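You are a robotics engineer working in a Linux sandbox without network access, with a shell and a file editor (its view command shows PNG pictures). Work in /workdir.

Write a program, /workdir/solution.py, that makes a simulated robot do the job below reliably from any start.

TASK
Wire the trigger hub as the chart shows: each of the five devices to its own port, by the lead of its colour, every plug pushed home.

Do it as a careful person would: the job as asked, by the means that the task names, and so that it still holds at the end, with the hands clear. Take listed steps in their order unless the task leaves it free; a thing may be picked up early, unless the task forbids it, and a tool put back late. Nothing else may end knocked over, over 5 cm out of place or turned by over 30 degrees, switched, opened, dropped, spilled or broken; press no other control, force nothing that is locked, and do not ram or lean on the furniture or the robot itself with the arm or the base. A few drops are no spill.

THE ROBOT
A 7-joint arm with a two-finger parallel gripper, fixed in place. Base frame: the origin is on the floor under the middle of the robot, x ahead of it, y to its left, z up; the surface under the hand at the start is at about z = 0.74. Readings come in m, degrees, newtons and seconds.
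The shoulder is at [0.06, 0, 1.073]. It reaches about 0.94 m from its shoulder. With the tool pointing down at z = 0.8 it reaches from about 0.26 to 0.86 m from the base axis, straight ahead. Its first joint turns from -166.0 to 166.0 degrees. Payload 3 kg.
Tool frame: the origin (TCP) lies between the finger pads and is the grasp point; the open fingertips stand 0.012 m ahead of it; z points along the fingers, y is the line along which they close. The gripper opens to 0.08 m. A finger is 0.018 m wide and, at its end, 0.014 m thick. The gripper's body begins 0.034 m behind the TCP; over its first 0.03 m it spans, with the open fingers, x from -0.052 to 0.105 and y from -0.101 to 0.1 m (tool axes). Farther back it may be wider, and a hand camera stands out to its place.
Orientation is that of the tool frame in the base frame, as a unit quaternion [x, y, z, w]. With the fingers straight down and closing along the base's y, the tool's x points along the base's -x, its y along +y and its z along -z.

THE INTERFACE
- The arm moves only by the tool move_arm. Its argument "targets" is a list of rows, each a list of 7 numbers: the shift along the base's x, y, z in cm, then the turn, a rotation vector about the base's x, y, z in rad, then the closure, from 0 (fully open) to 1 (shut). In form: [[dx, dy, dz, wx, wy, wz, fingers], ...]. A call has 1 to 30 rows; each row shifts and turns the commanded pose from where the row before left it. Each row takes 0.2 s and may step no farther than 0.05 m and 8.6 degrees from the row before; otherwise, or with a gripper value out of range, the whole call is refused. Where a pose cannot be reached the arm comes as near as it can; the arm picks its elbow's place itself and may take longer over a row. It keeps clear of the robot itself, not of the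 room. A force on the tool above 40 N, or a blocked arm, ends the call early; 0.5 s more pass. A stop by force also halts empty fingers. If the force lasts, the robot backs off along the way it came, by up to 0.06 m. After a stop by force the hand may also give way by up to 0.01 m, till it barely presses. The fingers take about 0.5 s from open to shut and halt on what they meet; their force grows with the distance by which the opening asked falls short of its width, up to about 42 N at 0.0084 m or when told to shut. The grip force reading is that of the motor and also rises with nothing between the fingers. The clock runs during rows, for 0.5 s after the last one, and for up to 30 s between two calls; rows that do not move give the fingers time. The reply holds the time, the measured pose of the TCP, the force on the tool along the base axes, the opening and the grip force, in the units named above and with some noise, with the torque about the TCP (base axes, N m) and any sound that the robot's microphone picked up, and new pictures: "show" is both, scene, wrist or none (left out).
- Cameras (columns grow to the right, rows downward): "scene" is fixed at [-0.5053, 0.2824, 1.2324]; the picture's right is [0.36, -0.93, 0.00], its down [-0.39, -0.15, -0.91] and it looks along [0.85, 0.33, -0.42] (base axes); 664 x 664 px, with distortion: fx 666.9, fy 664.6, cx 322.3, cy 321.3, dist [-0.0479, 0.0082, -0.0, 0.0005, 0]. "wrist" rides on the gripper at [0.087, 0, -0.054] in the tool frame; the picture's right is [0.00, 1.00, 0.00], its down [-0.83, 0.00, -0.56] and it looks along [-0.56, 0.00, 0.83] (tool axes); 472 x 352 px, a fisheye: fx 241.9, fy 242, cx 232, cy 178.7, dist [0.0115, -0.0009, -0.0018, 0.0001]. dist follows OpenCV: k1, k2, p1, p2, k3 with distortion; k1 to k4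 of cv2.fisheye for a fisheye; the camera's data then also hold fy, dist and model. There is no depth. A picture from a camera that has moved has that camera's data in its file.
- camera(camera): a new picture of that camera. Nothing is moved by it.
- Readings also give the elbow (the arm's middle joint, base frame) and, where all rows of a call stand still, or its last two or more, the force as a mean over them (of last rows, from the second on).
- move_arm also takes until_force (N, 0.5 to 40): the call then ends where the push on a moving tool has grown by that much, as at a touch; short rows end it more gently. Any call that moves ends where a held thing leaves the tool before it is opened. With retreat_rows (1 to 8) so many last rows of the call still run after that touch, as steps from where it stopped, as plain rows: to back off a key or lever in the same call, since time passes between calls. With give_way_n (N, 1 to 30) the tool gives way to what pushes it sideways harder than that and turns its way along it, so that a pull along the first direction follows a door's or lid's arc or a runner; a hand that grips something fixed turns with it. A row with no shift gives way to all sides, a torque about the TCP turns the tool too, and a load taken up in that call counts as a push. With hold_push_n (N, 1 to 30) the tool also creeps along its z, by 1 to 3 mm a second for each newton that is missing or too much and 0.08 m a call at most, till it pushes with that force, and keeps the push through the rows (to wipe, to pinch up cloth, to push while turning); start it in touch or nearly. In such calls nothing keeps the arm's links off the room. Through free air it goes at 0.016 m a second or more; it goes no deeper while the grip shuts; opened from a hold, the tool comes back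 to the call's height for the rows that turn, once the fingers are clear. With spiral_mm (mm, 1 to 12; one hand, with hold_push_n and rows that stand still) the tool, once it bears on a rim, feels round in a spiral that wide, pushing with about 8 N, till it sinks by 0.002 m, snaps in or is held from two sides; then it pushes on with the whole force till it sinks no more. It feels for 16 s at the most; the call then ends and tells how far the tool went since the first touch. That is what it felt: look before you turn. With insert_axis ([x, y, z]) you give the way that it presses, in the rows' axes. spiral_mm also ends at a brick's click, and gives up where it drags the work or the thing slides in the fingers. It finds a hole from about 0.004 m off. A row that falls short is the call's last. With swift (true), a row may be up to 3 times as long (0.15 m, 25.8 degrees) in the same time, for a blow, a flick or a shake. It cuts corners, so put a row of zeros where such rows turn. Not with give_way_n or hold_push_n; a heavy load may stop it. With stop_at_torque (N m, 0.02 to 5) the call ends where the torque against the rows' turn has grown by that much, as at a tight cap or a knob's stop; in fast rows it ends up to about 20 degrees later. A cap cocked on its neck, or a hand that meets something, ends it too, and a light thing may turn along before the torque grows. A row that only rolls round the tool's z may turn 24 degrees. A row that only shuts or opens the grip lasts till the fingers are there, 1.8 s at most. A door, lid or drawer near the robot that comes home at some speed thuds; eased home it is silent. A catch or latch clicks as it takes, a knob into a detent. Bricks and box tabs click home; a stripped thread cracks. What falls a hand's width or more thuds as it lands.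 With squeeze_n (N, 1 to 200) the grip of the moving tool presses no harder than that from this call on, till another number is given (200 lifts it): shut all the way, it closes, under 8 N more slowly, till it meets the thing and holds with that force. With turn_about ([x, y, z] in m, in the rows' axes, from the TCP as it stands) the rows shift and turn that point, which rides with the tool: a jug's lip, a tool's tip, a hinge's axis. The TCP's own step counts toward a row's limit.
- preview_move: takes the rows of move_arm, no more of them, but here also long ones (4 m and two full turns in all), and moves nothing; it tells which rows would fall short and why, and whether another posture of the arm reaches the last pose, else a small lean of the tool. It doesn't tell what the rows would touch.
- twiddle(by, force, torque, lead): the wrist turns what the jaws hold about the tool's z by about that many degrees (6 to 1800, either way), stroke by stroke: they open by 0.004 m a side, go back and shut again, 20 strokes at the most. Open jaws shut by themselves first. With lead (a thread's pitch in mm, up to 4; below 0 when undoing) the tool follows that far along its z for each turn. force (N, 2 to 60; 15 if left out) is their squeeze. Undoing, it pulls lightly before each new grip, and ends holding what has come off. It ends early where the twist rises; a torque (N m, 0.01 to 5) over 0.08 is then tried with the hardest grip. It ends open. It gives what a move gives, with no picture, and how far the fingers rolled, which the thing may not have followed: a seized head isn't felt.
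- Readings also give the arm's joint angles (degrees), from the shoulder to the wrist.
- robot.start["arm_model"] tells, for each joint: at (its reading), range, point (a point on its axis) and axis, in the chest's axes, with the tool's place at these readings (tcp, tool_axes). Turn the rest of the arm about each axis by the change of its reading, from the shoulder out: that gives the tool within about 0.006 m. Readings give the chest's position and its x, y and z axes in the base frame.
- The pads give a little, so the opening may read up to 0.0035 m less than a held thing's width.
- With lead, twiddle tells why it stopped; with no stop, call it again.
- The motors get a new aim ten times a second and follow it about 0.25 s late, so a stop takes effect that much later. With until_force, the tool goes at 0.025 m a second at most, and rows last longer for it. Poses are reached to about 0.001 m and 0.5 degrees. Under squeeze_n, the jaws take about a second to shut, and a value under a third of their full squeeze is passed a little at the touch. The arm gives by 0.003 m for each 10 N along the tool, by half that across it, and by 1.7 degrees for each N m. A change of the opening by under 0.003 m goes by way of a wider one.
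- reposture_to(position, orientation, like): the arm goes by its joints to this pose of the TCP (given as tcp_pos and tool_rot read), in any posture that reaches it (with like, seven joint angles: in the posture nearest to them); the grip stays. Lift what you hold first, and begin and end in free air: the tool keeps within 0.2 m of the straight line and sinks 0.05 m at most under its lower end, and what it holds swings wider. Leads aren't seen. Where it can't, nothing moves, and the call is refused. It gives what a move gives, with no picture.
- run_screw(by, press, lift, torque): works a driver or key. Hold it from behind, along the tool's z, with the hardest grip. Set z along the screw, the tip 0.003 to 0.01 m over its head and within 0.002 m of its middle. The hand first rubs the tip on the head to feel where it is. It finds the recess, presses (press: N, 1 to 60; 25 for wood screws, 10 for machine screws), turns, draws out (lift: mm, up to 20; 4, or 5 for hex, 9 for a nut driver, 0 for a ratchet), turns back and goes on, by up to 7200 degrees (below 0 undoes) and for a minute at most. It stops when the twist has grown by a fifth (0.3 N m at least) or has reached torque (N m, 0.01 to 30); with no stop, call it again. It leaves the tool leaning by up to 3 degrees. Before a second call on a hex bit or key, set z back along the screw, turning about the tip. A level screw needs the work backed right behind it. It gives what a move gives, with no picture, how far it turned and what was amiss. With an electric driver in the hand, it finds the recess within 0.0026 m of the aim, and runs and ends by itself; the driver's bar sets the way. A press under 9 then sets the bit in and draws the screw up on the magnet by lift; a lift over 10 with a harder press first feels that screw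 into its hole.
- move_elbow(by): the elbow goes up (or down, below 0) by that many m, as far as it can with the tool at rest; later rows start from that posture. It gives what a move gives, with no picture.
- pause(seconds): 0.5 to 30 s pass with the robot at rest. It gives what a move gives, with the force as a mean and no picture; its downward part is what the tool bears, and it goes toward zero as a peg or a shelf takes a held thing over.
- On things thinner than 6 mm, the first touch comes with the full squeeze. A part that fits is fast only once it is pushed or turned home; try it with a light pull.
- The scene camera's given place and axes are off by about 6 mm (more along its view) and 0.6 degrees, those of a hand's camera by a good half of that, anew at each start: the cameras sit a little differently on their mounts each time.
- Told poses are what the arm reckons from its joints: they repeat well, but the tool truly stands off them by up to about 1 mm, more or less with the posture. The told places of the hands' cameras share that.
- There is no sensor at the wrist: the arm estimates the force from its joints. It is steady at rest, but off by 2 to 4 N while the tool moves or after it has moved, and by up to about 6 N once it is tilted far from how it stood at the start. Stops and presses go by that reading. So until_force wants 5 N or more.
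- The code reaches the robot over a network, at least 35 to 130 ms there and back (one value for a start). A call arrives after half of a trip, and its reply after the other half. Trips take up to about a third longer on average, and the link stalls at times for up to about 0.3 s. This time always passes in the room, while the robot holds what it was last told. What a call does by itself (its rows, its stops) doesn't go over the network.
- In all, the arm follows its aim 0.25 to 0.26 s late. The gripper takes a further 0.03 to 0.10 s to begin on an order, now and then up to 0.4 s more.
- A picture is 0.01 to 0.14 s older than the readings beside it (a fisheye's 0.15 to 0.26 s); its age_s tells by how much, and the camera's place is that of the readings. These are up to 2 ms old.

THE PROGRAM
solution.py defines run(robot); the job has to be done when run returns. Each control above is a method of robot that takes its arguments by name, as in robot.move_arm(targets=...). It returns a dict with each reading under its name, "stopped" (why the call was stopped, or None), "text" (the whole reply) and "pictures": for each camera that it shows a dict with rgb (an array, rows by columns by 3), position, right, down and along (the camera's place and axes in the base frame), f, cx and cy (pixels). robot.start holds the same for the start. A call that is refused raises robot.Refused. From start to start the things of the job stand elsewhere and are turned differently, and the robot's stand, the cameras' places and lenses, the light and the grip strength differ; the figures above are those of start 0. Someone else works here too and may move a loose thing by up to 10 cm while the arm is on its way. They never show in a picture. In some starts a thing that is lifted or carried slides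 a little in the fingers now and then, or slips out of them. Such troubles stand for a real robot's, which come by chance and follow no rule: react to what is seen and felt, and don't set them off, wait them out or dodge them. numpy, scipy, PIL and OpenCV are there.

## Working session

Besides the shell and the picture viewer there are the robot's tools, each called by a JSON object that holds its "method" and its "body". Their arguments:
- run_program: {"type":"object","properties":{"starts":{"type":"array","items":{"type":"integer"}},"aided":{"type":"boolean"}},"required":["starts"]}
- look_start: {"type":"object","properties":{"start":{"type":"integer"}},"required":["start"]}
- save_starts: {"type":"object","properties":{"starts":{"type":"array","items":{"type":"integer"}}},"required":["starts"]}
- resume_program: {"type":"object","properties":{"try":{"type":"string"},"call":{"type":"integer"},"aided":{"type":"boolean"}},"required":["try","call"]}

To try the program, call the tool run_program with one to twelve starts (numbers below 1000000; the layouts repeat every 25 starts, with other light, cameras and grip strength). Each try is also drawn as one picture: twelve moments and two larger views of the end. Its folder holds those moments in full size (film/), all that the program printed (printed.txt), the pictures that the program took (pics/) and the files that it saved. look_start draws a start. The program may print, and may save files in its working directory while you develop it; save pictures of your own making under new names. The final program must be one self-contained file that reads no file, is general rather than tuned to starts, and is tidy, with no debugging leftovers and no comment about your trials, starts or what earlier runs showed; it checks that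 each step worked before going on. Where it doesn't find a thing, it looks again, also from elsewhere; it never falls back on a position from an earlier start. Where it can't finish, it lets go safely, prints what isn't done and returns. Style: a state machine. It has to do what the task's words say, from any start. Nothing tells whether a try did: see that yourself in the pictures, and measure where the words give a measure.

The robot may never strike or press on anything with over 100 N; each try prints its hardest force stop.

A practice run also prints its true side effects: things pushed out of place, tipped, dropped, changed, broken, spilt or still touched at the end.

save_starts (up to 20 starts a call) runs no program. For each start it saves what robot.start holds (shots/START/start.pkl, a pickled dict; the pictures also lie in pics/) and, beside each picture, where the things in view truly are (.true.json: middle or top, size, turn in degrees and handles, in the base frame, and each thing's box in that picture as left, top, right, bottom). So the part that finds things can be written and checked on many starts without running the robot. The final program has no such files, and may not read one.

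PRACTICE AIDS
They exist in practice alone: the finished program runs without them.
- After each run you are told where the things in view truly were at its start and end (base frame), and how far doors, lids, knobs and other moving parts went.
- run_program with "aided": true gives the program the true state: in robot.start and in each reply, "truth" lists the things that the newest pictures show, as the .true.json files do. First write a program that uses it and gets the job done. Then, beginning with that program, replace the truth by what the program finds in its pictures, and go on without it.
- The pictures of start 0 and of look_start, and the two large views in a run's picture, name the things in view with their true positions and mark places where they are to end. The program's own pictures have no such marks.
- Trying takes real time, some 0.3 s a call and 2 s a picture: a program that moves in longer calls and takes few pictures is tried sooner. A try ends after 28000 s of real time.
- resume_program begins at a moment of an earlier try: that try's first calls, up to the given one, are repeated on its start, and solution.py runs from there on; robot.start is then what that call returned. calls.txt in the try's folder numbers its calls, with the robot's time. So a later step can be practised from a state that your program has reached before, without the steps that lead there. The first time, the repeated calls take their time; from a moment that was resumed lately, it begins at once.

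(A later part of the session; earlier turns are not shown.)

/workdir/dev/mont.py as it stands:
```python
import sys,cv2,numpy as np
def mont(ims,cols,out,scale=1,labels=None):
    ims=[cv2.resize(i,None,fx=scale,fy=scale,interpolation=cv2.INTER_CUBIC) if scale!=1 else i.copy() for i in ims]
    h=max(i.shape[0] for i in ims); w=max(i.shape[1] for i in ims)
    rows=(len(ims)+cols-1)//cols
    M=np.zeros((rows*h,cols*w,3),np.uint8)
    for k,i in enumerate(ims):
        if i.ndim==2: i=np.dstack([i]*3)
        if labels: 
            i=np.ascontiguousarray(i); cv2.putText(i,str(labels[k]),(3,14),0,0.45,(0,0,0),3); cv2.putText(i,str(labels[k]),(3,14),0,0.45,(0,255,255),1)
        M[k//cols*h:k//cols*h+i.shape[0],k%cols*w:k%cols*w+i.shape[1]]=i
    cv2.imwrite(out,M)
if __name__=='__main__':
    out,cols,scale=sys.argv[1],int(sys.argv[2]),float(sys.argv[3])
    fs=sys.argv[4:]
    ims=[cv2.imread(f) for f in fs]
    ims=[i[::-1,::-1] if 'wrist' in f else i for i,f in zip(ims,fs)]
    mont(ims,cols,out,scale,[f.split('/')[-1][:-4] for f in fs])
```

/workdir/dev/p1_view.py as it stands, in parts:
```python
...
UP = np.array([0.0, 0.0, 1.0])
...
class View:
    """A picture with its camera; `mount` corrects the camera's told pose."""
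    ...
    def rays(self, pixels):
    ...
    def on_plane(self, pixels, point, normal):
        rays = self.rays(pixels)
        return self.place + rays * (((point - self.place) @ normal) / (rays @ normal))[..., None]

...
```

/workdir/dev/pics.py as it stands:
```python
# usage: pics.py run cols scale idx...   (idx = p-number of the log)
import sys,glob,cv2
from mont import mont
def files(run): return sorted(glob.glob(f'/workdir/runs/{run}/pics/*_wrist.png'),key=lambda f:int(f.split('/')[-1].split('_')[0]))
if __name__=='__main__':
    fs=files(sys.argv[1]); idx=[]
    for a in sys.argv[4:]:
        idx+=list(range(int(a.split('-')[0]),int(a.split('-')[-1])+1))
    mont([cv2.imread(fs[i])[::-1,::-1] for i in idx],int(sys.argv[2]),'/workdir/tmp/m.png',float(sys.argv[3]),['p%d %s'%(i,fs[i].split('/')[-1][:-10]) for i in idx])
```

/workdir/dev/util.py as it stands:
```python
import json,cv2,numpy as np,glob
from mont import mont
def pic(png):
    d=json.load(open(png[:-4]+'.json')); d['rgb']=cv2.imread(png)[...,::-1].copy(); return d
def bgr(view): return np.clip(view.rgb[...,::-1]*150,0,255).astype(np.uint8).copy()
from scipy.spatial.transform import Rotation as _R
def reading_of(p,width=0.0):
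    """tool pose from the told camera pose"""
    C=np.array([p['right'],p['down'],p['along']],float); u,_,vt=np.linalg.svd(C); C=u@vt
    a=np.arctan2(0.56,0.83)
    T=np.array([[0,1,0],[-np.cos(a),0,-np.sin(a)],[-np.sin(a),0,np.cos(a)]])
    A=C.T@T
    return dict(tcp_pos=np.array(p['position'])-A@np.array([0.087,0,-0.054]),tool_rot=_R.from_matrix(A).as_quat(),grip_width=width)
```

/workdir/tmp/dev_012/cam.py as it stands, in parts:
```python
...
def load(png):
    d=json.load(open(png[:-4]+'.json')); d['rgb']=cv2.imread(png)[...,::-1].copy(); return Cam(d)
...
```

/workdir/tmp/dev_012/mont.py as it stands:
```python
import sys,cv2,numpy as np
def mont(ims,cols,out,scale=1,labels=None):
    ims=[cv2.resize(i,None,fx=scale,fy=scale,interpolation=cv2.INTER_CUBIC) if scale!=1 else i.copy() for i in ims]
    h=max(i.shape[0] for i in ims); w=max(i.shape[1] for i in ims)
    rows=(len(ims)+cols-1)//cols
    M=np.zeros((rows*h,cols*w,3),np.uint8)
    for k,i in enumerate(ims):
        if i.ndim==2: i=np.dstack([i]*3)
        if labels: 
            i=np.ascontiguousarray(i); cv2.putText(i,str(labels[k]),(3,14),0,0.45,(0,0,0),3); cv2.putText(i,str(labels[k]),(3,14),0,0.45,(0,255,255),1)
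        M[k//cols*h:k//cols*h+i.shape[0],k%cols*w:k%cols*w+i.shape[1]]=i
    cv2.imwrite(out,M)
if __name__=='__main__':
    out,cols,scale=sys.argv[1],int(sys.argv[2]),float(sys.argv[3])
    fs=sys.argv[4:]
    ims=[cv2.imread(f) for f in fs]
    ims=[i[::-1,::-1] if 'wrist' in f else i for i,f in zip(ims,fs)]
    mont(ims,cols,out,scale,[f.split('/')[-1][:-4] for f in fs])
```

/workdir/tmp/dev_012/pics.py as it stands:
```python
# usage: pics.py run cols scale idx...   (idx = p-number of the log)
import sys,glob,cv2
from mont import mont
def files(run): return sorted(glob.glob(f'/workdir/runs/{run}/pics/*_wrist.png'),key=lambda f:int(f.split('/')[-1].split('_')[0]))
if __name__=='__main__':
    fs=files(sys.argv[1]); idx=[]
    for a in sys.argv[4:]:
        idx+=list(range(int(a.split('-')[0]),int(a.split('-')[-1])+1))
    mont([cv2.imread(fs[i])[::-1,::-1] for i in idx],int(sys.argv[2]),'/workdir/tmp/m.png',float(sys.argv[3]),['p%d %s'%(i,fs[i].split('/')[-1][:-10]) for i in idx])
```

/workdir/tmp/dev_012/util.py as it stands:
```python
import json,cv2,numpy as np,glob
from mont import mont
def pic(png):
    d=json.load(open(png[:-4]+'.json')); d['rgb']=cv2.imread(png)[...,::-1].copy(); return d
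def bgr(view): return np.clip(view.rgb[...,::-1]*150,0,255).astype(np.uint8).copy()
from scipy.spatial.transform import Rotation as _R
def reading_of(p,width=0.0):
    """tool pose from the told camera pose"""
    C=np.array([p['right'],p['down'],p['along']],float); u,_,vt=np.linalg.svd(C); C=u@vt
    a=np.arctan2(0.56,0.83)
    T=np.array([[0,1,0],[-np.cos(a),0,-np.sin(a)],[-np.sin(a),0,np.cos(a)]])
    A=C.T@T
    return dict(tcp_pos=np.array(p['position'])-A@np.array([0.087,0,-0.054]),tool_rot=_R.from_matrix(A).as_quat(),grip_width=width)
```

View /workdir/tmp/m.png

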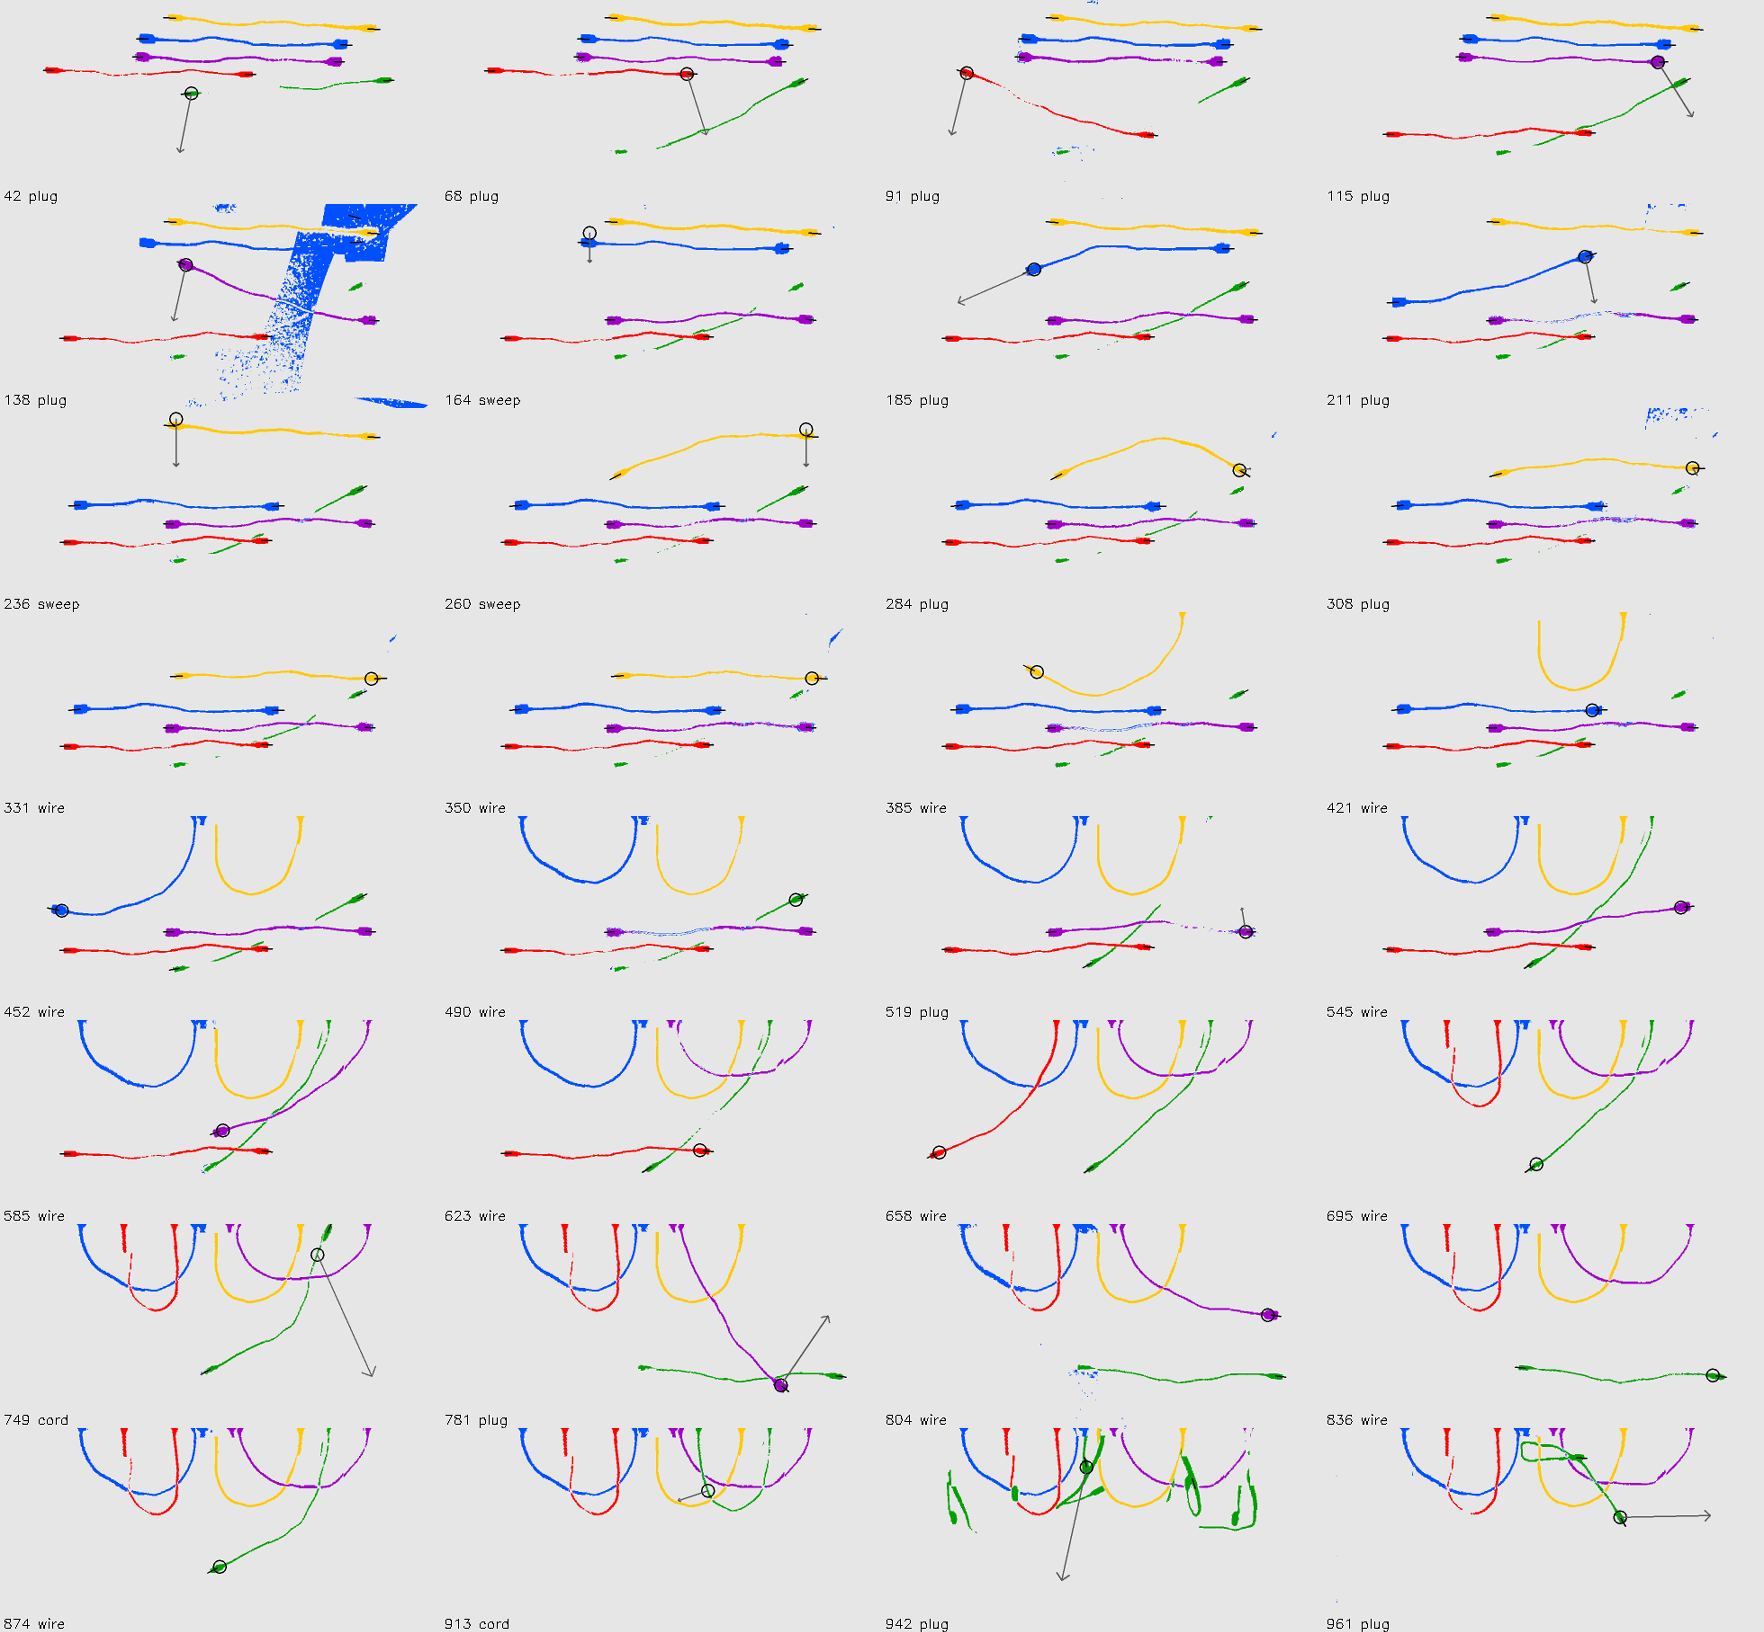

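```bash
cd /workdir/dev && python3 pics.py 014_start28 4 1.0 17 18 19 23 24 47 48 49 50 51 174 175
```

```text
(no output)
```

View /workdir/tmp/m.png

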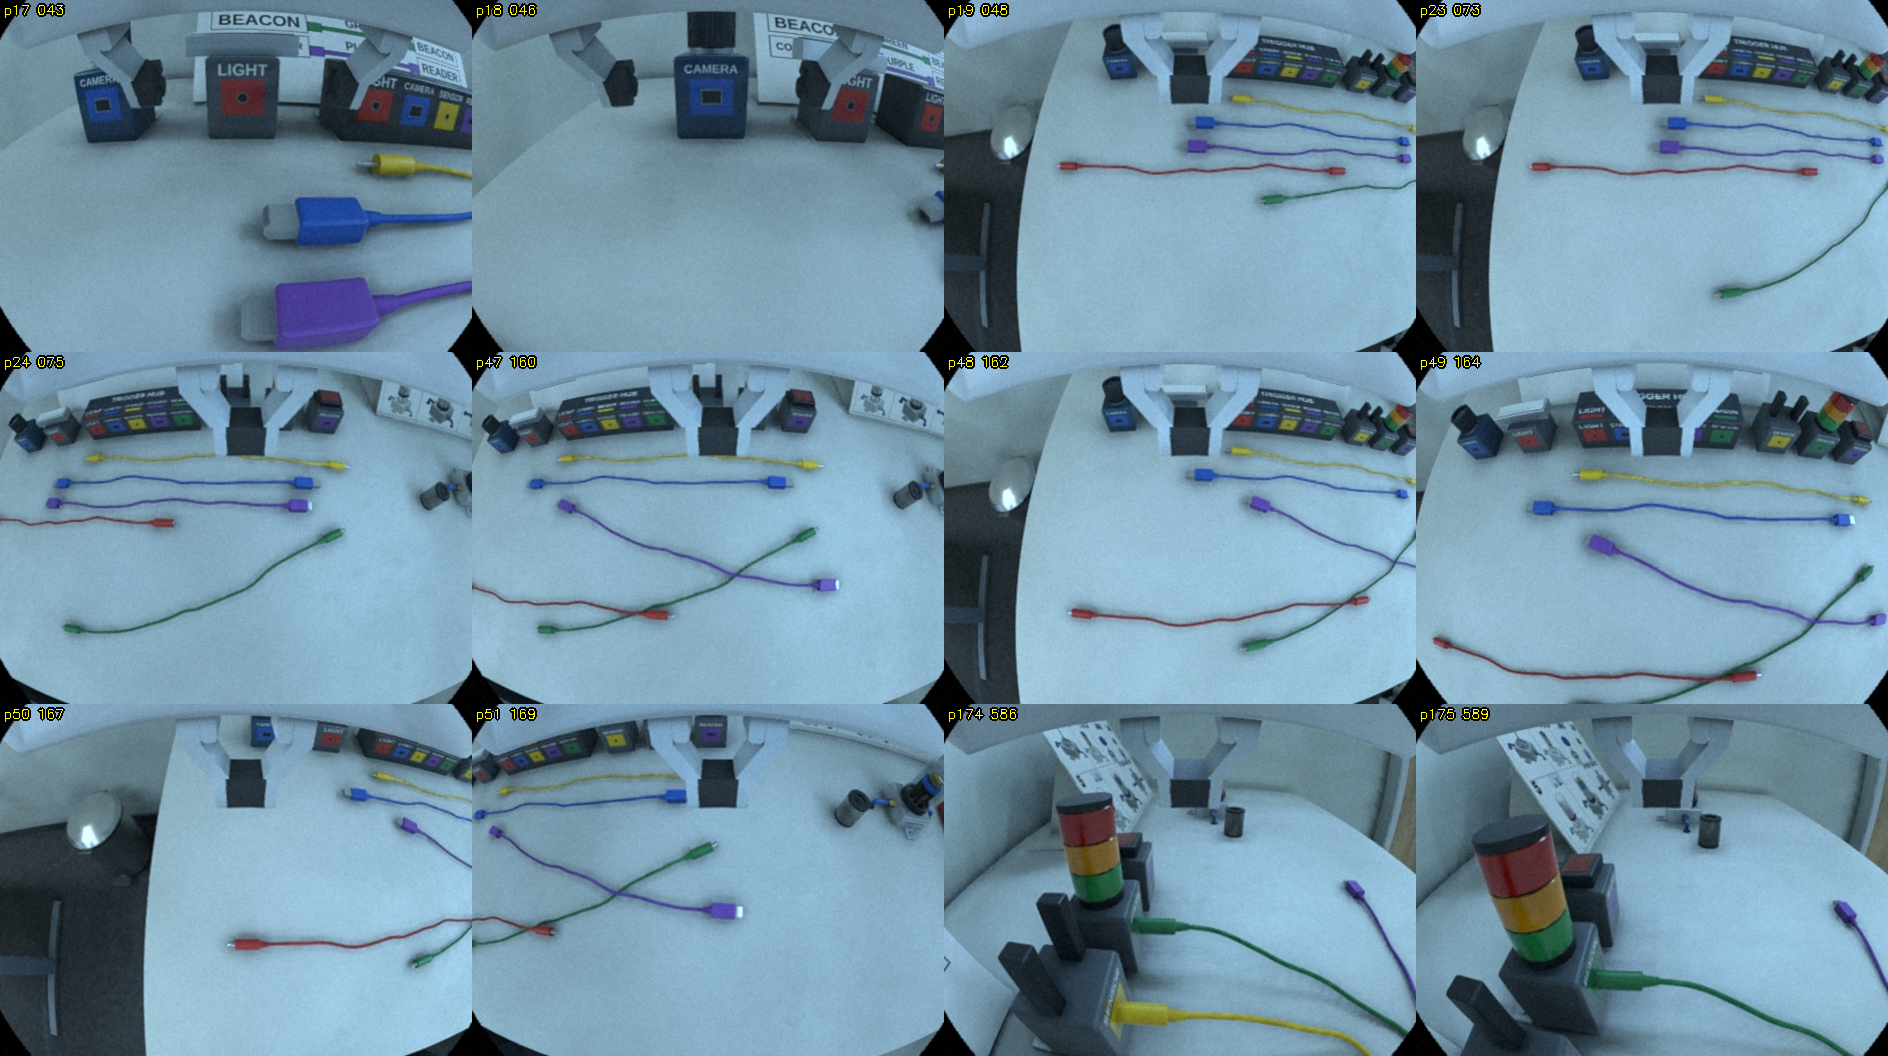

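```bash
cd /workdir/dev && python3 -c "
import cv2
from mont import mont
fs=['../runs/014_start36/film/00_0s.png','../runs/014_start36/film/11_39s.png','../shots/7/pics/000_scene.png','../shots/8/pics/000_scene.png','../shots/1/pics/000_scene.png','../shots/3/pics/000_scene.png']
mont([cv2.resize(cv2.imread(f),(600,600)) for f in fs],3,'/workdir/tmp/a.png',1.0,[f[3:] for f in fs])
"
```

```text
(no output)
```

View /workdir/tmp/a.png

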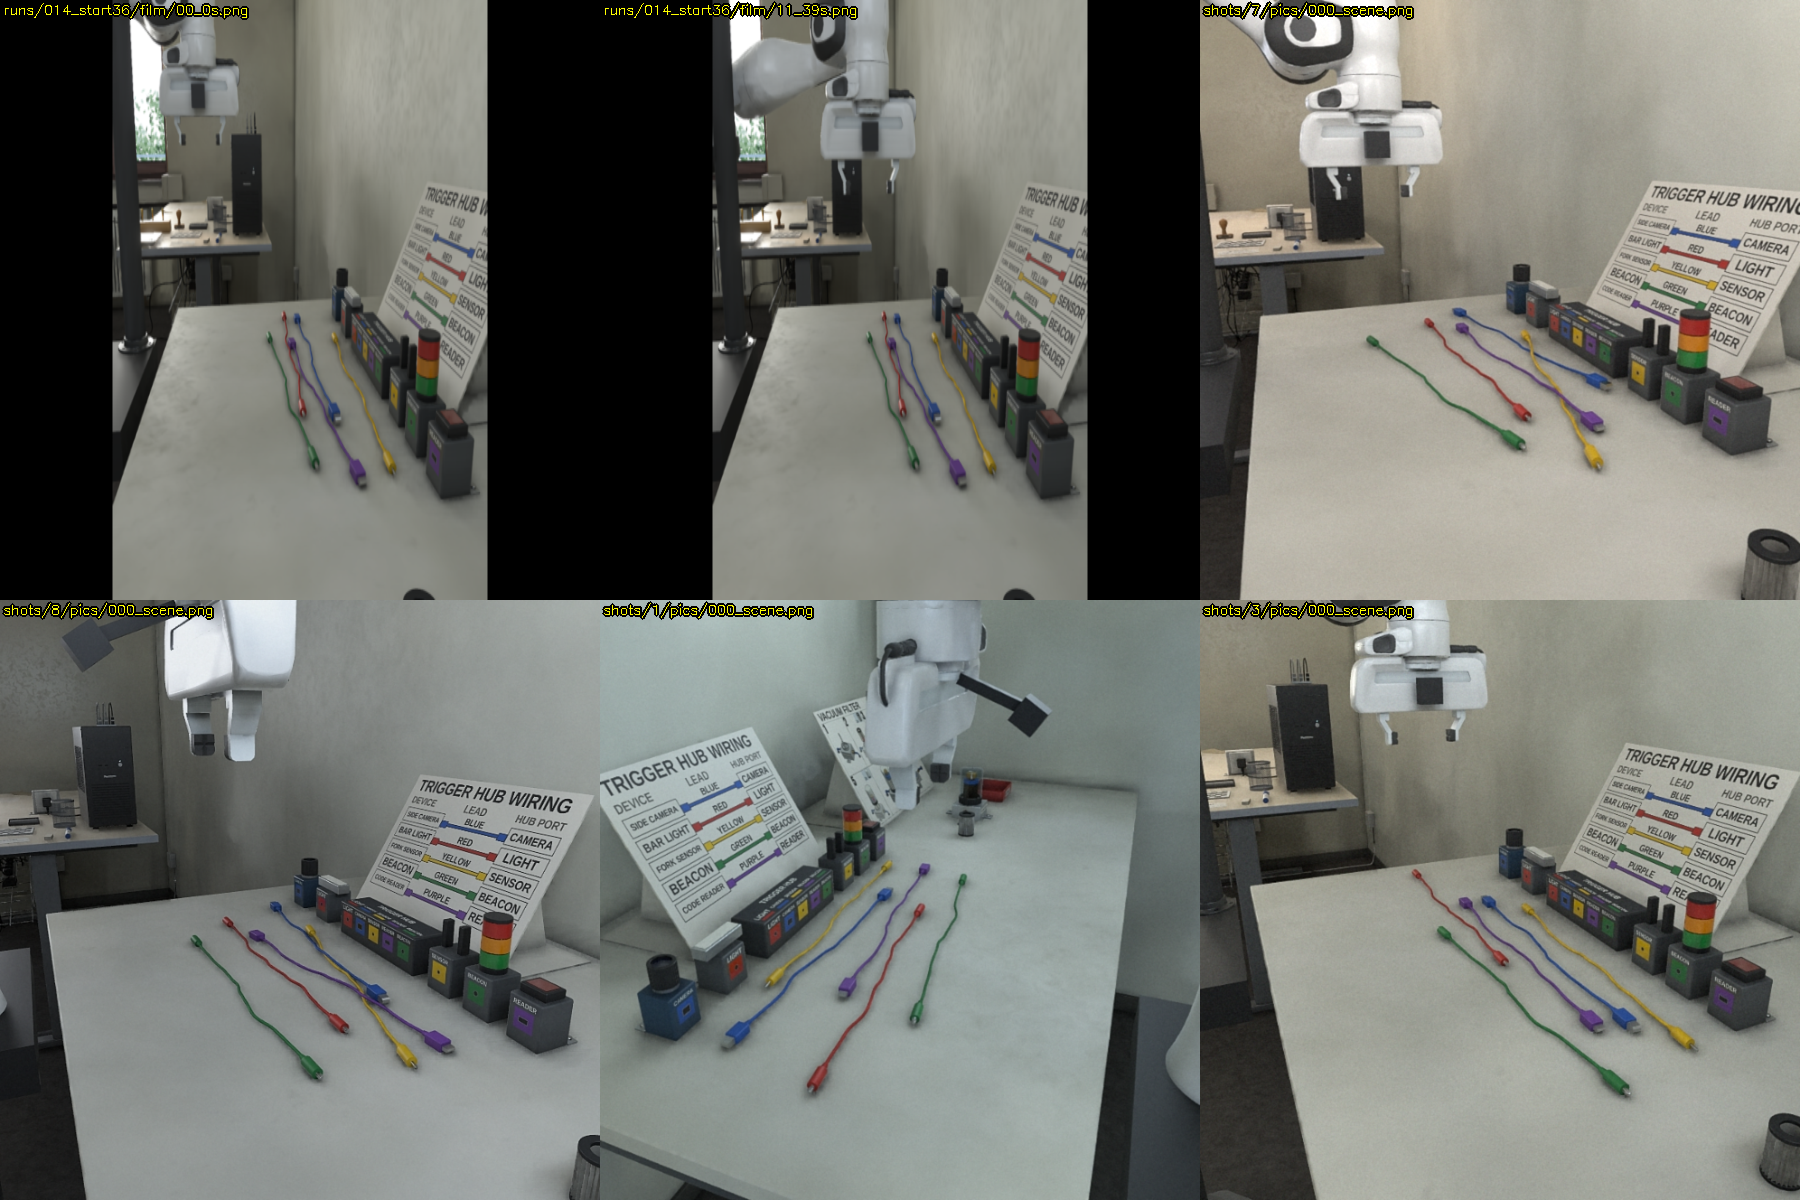

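```bash
cd /workdir/dev && python3 -c "
import cv2,json,pickle
from mont import mont
fs=['../runs/014_start36/pics/000_scene.png','../shots/11/pics/000_scene.png','../shots/7/pics/000_scene.png','../runs/014_start36/pics/000_wrist.png','../shots/11/pics/000_wrist.png','../runs/014_start32/pics/000_scene.png']
for f in fs: print(f,cv2.imread(f).shape,json.load(open(f[:-4]+'.json'))['position'])
import numpy as np
def pad(im):
    o=np.zeros((664,664,3),np.uint8); s=min(664/im.shape[0],664/im.shape[1],1); im=cv2.resize(im,None,fx=s,fy=s); o[:im.shape[0],:im.shape[1]]=im; return o
mont([pad(cv2.imread(f)) for f in fs],3,'/workdir/tmp/a.png',1.0,[f[3:] for f in fs])
d=pickle.load(open('../shots/11/start.pkl','rb')); print(d.keys()); print(d['text']); print(d['arm_model'].keys())
"
```

```text
../runs/014_start36/pics/000_scene.png (664, 664, 3) [0.8693, 0.4351, 1.0657]
../shots/11/pics/000_scene.png (664, 664, 3) [-0.7356, 0.2796, 1.1704]
../shots/7/pics/000_scene.png (664, 664, 3) [0.8394, 0.3032, 1.0607]
../runs/014_start36/pics/000_wrist.png (352, 472, 3) [-0.2986, 0.3514, 1.132]
../shots/11/pics/000_wrist.png (352, 472, 3) [-0.2807, 0.3629, 1.0728]
../runs/014_start32/pics/000_scene.png (664, 664, 3) [-0.8731, -0.1539, 1.2824]
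dict_keys(['stopped', 'text', 'time_s', 'tcp_pos', 'tool_rot', 'force', 'wrist_torque', 'grip_width', 'gripper_force', 'joint angles', 'elbow', 'chest position', 'chest axes', 'pictures', 'arm_model'])
time_s: 0.0
tcp_pos: [-0.1937, 0.3619, 1.0198]
tool_rot: [0.0, 1.0, 0.0, -0.001]
force: [0.0, 0.0, 0.0]
wrist_torque: [0.0, 0.0, 0.0]
grip_width: 0.0801
gripper_force: 0.1
joint angles: [54.1, -37.6, 66.6, 140.1, 39.0, 63.1, 95.3]
elbow: [-0.0989, -0.0911, 1.3431]
chest position: [0.0001, 0.0, 1.073]
chest axes: [[1.0, 0.0, 0.0], [0.0, 1.0, 0.0], [0.0, 0.0, 1.0]]
dict_keys(['at', 'range', 'point', 'axis', 'slides', 'tcp', 'tool_axes'])
```

View /workdir/tmp/a.png

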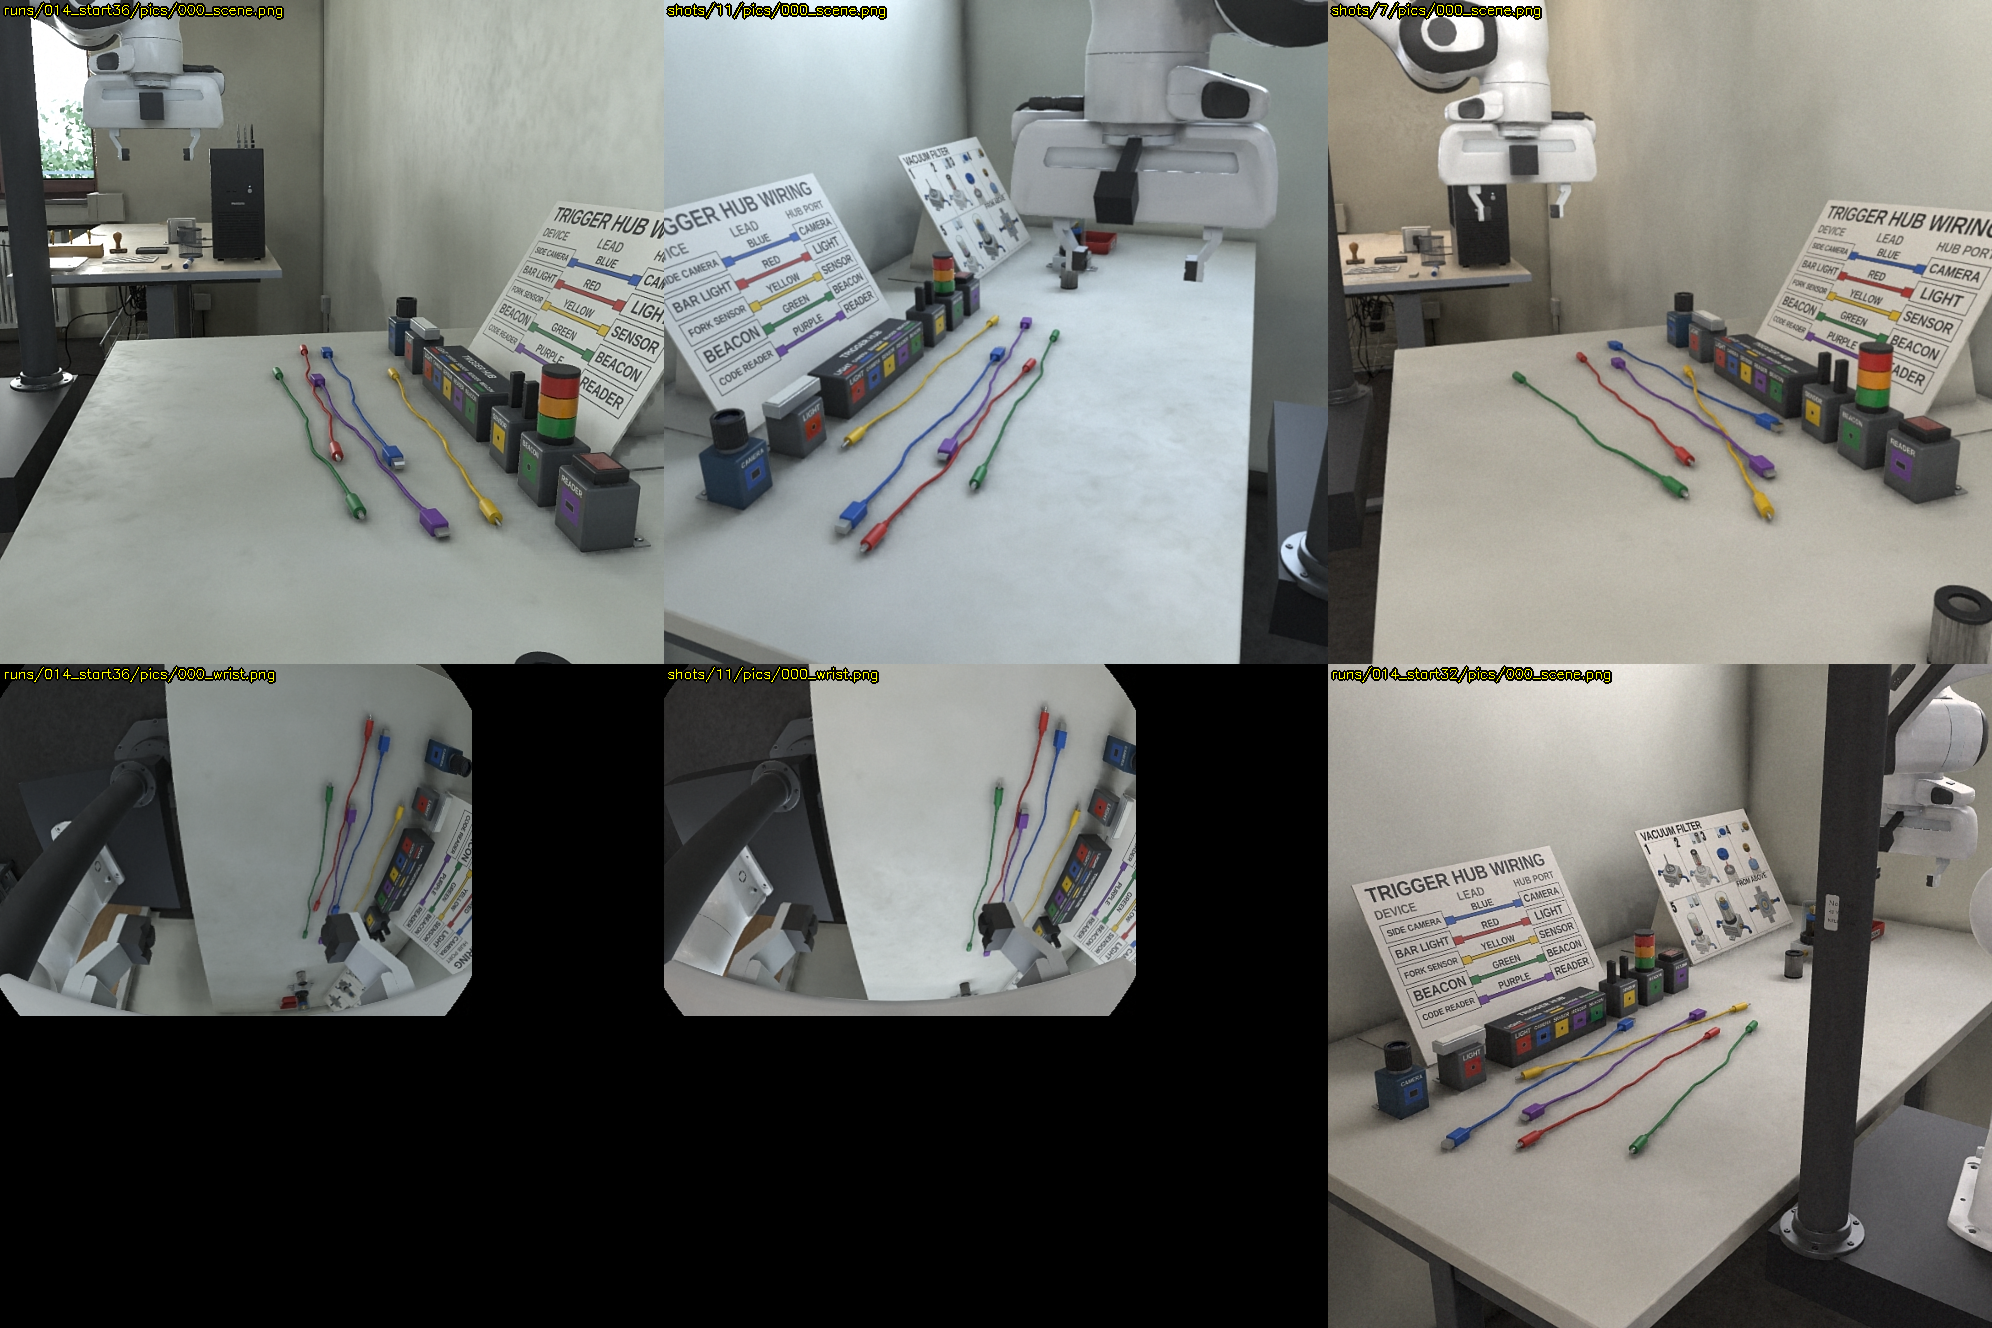

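{"method": "save_starts", "body": {"starts": [36,61,86,111,136,161,32,57,82,107,30,55,29,79,28,53]}}

```text
shots/36: start.pkl, pics/000_scene.true.json, pics/000_wrist.true.json
shots/61: start.pkl, pics/000_scene.true.json, pics/000_wrist.true.json
shots/86: start.pkl, pics/000_scene.true.json, pics/000_wrist.true.json
shots/111: start.pkl, pics/000_scene.true.json, pics/000_wrist.true.json
shots/136: start.pkl, pics/000_scene.true.json, pics/000_wrist.true.json
shots/161: start.pkl, pics/000_scene.true.json, pics/000_wrist.true.json
shots/32: start.pkl, pics/000_scene.true.json, pics/000_wrist.true.json
shots/57: start.pkl, pics/000_scene.true.json, pics/000_wrist.true.json
shots/82: start.pkl, pics/000_scene.true.json, pics/000_wrist.true.json
shots/107: start.pkl, pics/000_scene.true.json, pics/000_wrist.true.json
shots/30: start.pkl, pics/000_scene.true.json, pics/000_wrist.true.json
shots/55: start.pkl, pics/000_scene.true.json, pics/000_wrist.true.json
shots/29: start.pkl, pics/000_scene.true.json, pics/000_wrist.true.json
shots/79: start.pkl, pics/000_scene.true.json, pics/000_wrist.true.json
shots/28: start.pkl, pics/000_scene.true.json, pics/000_wrist.true.json
shots/53: start.pkl, pics/000_scene.true.json, pics/000_wrist.true.json
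```

```bash
cd /workdir/dev && cat > t10.py <<'E'
exec(open('p1_view.py').read())
from util import *
import pickle
for s in [11,36,61,86,111,136,161,7,32,57,82,107,5,30,55,4,29,79,3,28,53]:
    d=pickle.load(open(f'../shots/{s}/start.pkl','rb'))
    print(s,d['tcp_pos'],d['joint angles'],d['elbow'])
def tri(obs):
    A=[];b=[]
    for f,px in obs:
        v=View(pic(f)); r=v.rays(np.array(px,float)); P=np.eye(3)-np.outer(r,r); A.append(P); b.append(P@v.place)
        print(f,v.on_plane(np.array(px,float),np.array([0,0,0.74]),UP))
    print(np.linalg.lstsq(np.vstack(A),np.concatenate(b),rcond=None)[0])
tri([('../runs/014_start36/pics/000_scene.png',(28,383)),('../runs/014_start36/pics/000_wrist.png',(135,122)),('../shots/11/pics/000_wrist.png',(140,122)),('../runs/014_start32/pics/000_scene.png',(494,568))])
E
python3 t10.py
```

```text
11 [-0.1937, 0.3619, 1.0198] [54.1, -37.6, 66.6, 140.1, 39.0, 63.1, 95.3] [-0.0989, -0.0911, 1.3431]
36 [-0.2127, 0.3512, 1.0791] [57.2, -41.5, 60.9, 134.4, 37.3, 72.9, 97.9] [-0.098, -0.1118, 1.336]
61 [-0.1539, 0.3652, 1.11] [55.6, -43.1, 53.4, 134.9, 34.3, 76.9, 91.3] [-0.0959, -0.1111, 1.3369]
86 [0.0285, 0.4337, 1.0719] [60.8, -22.8, 31.1, 139.0, 13.1, 61.5, 83.4] [-0.005, -0.0291, 1.3918]
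111 [-0.2279, 0.3416, 1.0952] [60.2, -40.7, 59.2, 132.6, 35.6, 74.5, 101.1] [-0.088, -0.1157, 1.3401]
136 [0.3648, 0.3469, 1.0183] [47.9, -10.9, 0.7, 139.2, 0.2, 51.6, 48.6] [0.0741, 0.0171, 1.3989]
161 [-0.2683, 0.3107, 1.0826] [55.2, -54.0, 65.3, 131.4, 47.9, 82.2, 98.7] [-0.136, -0.1498, 1.2872]
7 [-0.0389, 0.4329, 1.008] [56.2, -18.5, 46.0, 142.6, 16.9, 51.9, 90.0] [-0.0151, -0.005, 1.3912]
32 [0.3631, 0.3217, 1.015] [47.5, -14.0, -0.8, 143.0, -0.1, 50.9, 46.9] [0.0631, 0.0019, 1.4]
57 [0.0869, 0.427, 1.0428] [73.5, -19.2, 12.5, 143.1, 4.9, 55.8, 82.5] [0.0351, -0.022, 1.398]
82 [0.3132, 0.4167, 1.091] [57.3, -11.1, 1.4, 128.1, 0.3, 63.0, 58.5] [0.0688, 0.0179, 1.3989]
107 [-0.1556, 0.4596, 1.1054] [94.5, -8.8, 19.6, 122.9, 3.3, 65.4, 112.7] [0.03, 0.0259, 1.3971]
5 [0.073, 0.5396, 1.064] [86.4, -0.9, 2.2, 120.7, 0.1, 60.2, 88.5] [0.0618, 0.0779, 1.39]
30 [0.3665, 0.4234, 1.0834] [53.3, -4.8, 0.7, 122.3, 0.1, 62.4, 54.0] [0.0932, 0.045, 1.3951]
55 [0.2184, 0.4476, 1.0871] [70.0, -13.2, 0.5, 130.8, 0.1, 62.3, 70.3] [0.0618, 0.0081, 1.3989]
4 [0.1022, 0.4609, 1.075] [70.7, -15.0, 13.4, 134.1, 3.9, 60.6, 81.6] [0.041, 0.0019, 1.3987]
29 [-0.0481, 0.3821, 1.007] [73.7, -25.0, 32.2, 150.8, 16.6, 51.9, 92.8] [-0.002, -0.0551, 1.389]
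79 [-0.1524, 0.3429, 1.1099] [57.8, -47.8, 51.5, 137.7, 36.2, 79.3, 90.3] [-0.1011, -0.1349, 1.3229]
3 [0.0856, 0.5077, 1.0527] [71.7, -5.8, 15.1, 128.0, 1.6, 57.5, 85.5] [0.0539, 0.052, 1.3951]
28 [-0.0689, 0.4949, 1.035] [47.2, -7.0, 56.3, 128.6, 7.1, 55.4, 99.3] [0.0141, 0.052, 1.392]
53 [-0.1157, 0.3574, 1.0543] [54.2, -45.8, 55.3, 144.4, 38.7, 70.7, 84.6] [-0.1079, -0.1179, 1.3269]
../runs/014_start36/pics/000_scene.png [-0.1672442   0.14795878  0.74      ]
../runs/014_start36/pics/000_wrist.png [-0.15541068  0.17637342  0.74      ]
../shots/11/pics/000_wrist.png [-0.15868578  0.22266258  0.74      ]
../runs/014_start32/pics/000_scene.png [-0.14582645  0.17661306  0.74      ]
[-0.14888092  0.18003184  0.73565244]
```

```bash
cd /workdir/dev && cat > t11.py <<'E'
exec(open('p1_view.py').read())
from util import *
import pickle
for s in [36,11,161,53]:
    d=pickle.load(open(f'../shots/{s}/start.pkl','rb')); m=d['arm_model']
    print(s,np.round(np.array(m['point'])+[0,0,1.073],3).tolist())
ims=[cv2.imread(f'../shots/{s}/pics/000_wrist.png') for s in (36,11,61,111,161,79,53,28)]
mont(ims,4,'/workdir/tmp/a.png',1.0,[str(s) for s in (36,11,61,111,161,79,53,28)])
ims=[cv2.resize(cv2.imread(f'../shots/{s}/pics/000_scene.png'),(472,472)) for s in (36,11,61,111,161,79,53,28)]
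mont(ims,4,'/workdir/tmp/b.png',1.0,[str(s) for s in (36,11,61,111,161,79,53,28)])
a,b=cv2.imread('/workdir/tmp/a.png'),cv2.imread('/workdir/tmp/b.png'); cv2.imwrite('/workdir/tmp/a.png',np.vstack([a,b]))
E
python3 t11.py
```

```text
36 [[0.06, 0.0, 1.073], [0.06, 0.0, 1.073], [-0.054, -0.176, 1.31], [-0.098, -0.112, 1.336], [-0.2, 0.264, 1.286], [-0.2, 0.264, 1.286], [-0.212, 0.351, 1.179]]
11 [[0.06, 0.0, 1.073], [0.06, 0.0, 1.073], [-0.053, -0.156, 1.323], [-0.099, -0.091, 1.343], [-0.185, 0.274, 1.227], [-0.185, 0.274, 1.227], [-0.194, 0.362, 1.12]]
161 [[0.06, 0.0, 1.073], [0.06, 0.0, 1.073], [-0.086, -0.21, 1.259], [-0.136, -0.15, 1.286], [-0.255, 0.224, 1.289], [-0.255, 0.224, 1.289], [-0.268, 0.311, 1.182]]
53 [[0.06, 0.0, 1.073], [0.06, 0.0, 1.073], [-0.073, -0.184, 1.293], [-0.108, -0.118, 1.327], [-0.124, 0.27, 1.261], [-0.124, 0.27, 1.261], [-0.116, 0.357, 1.154]]
```

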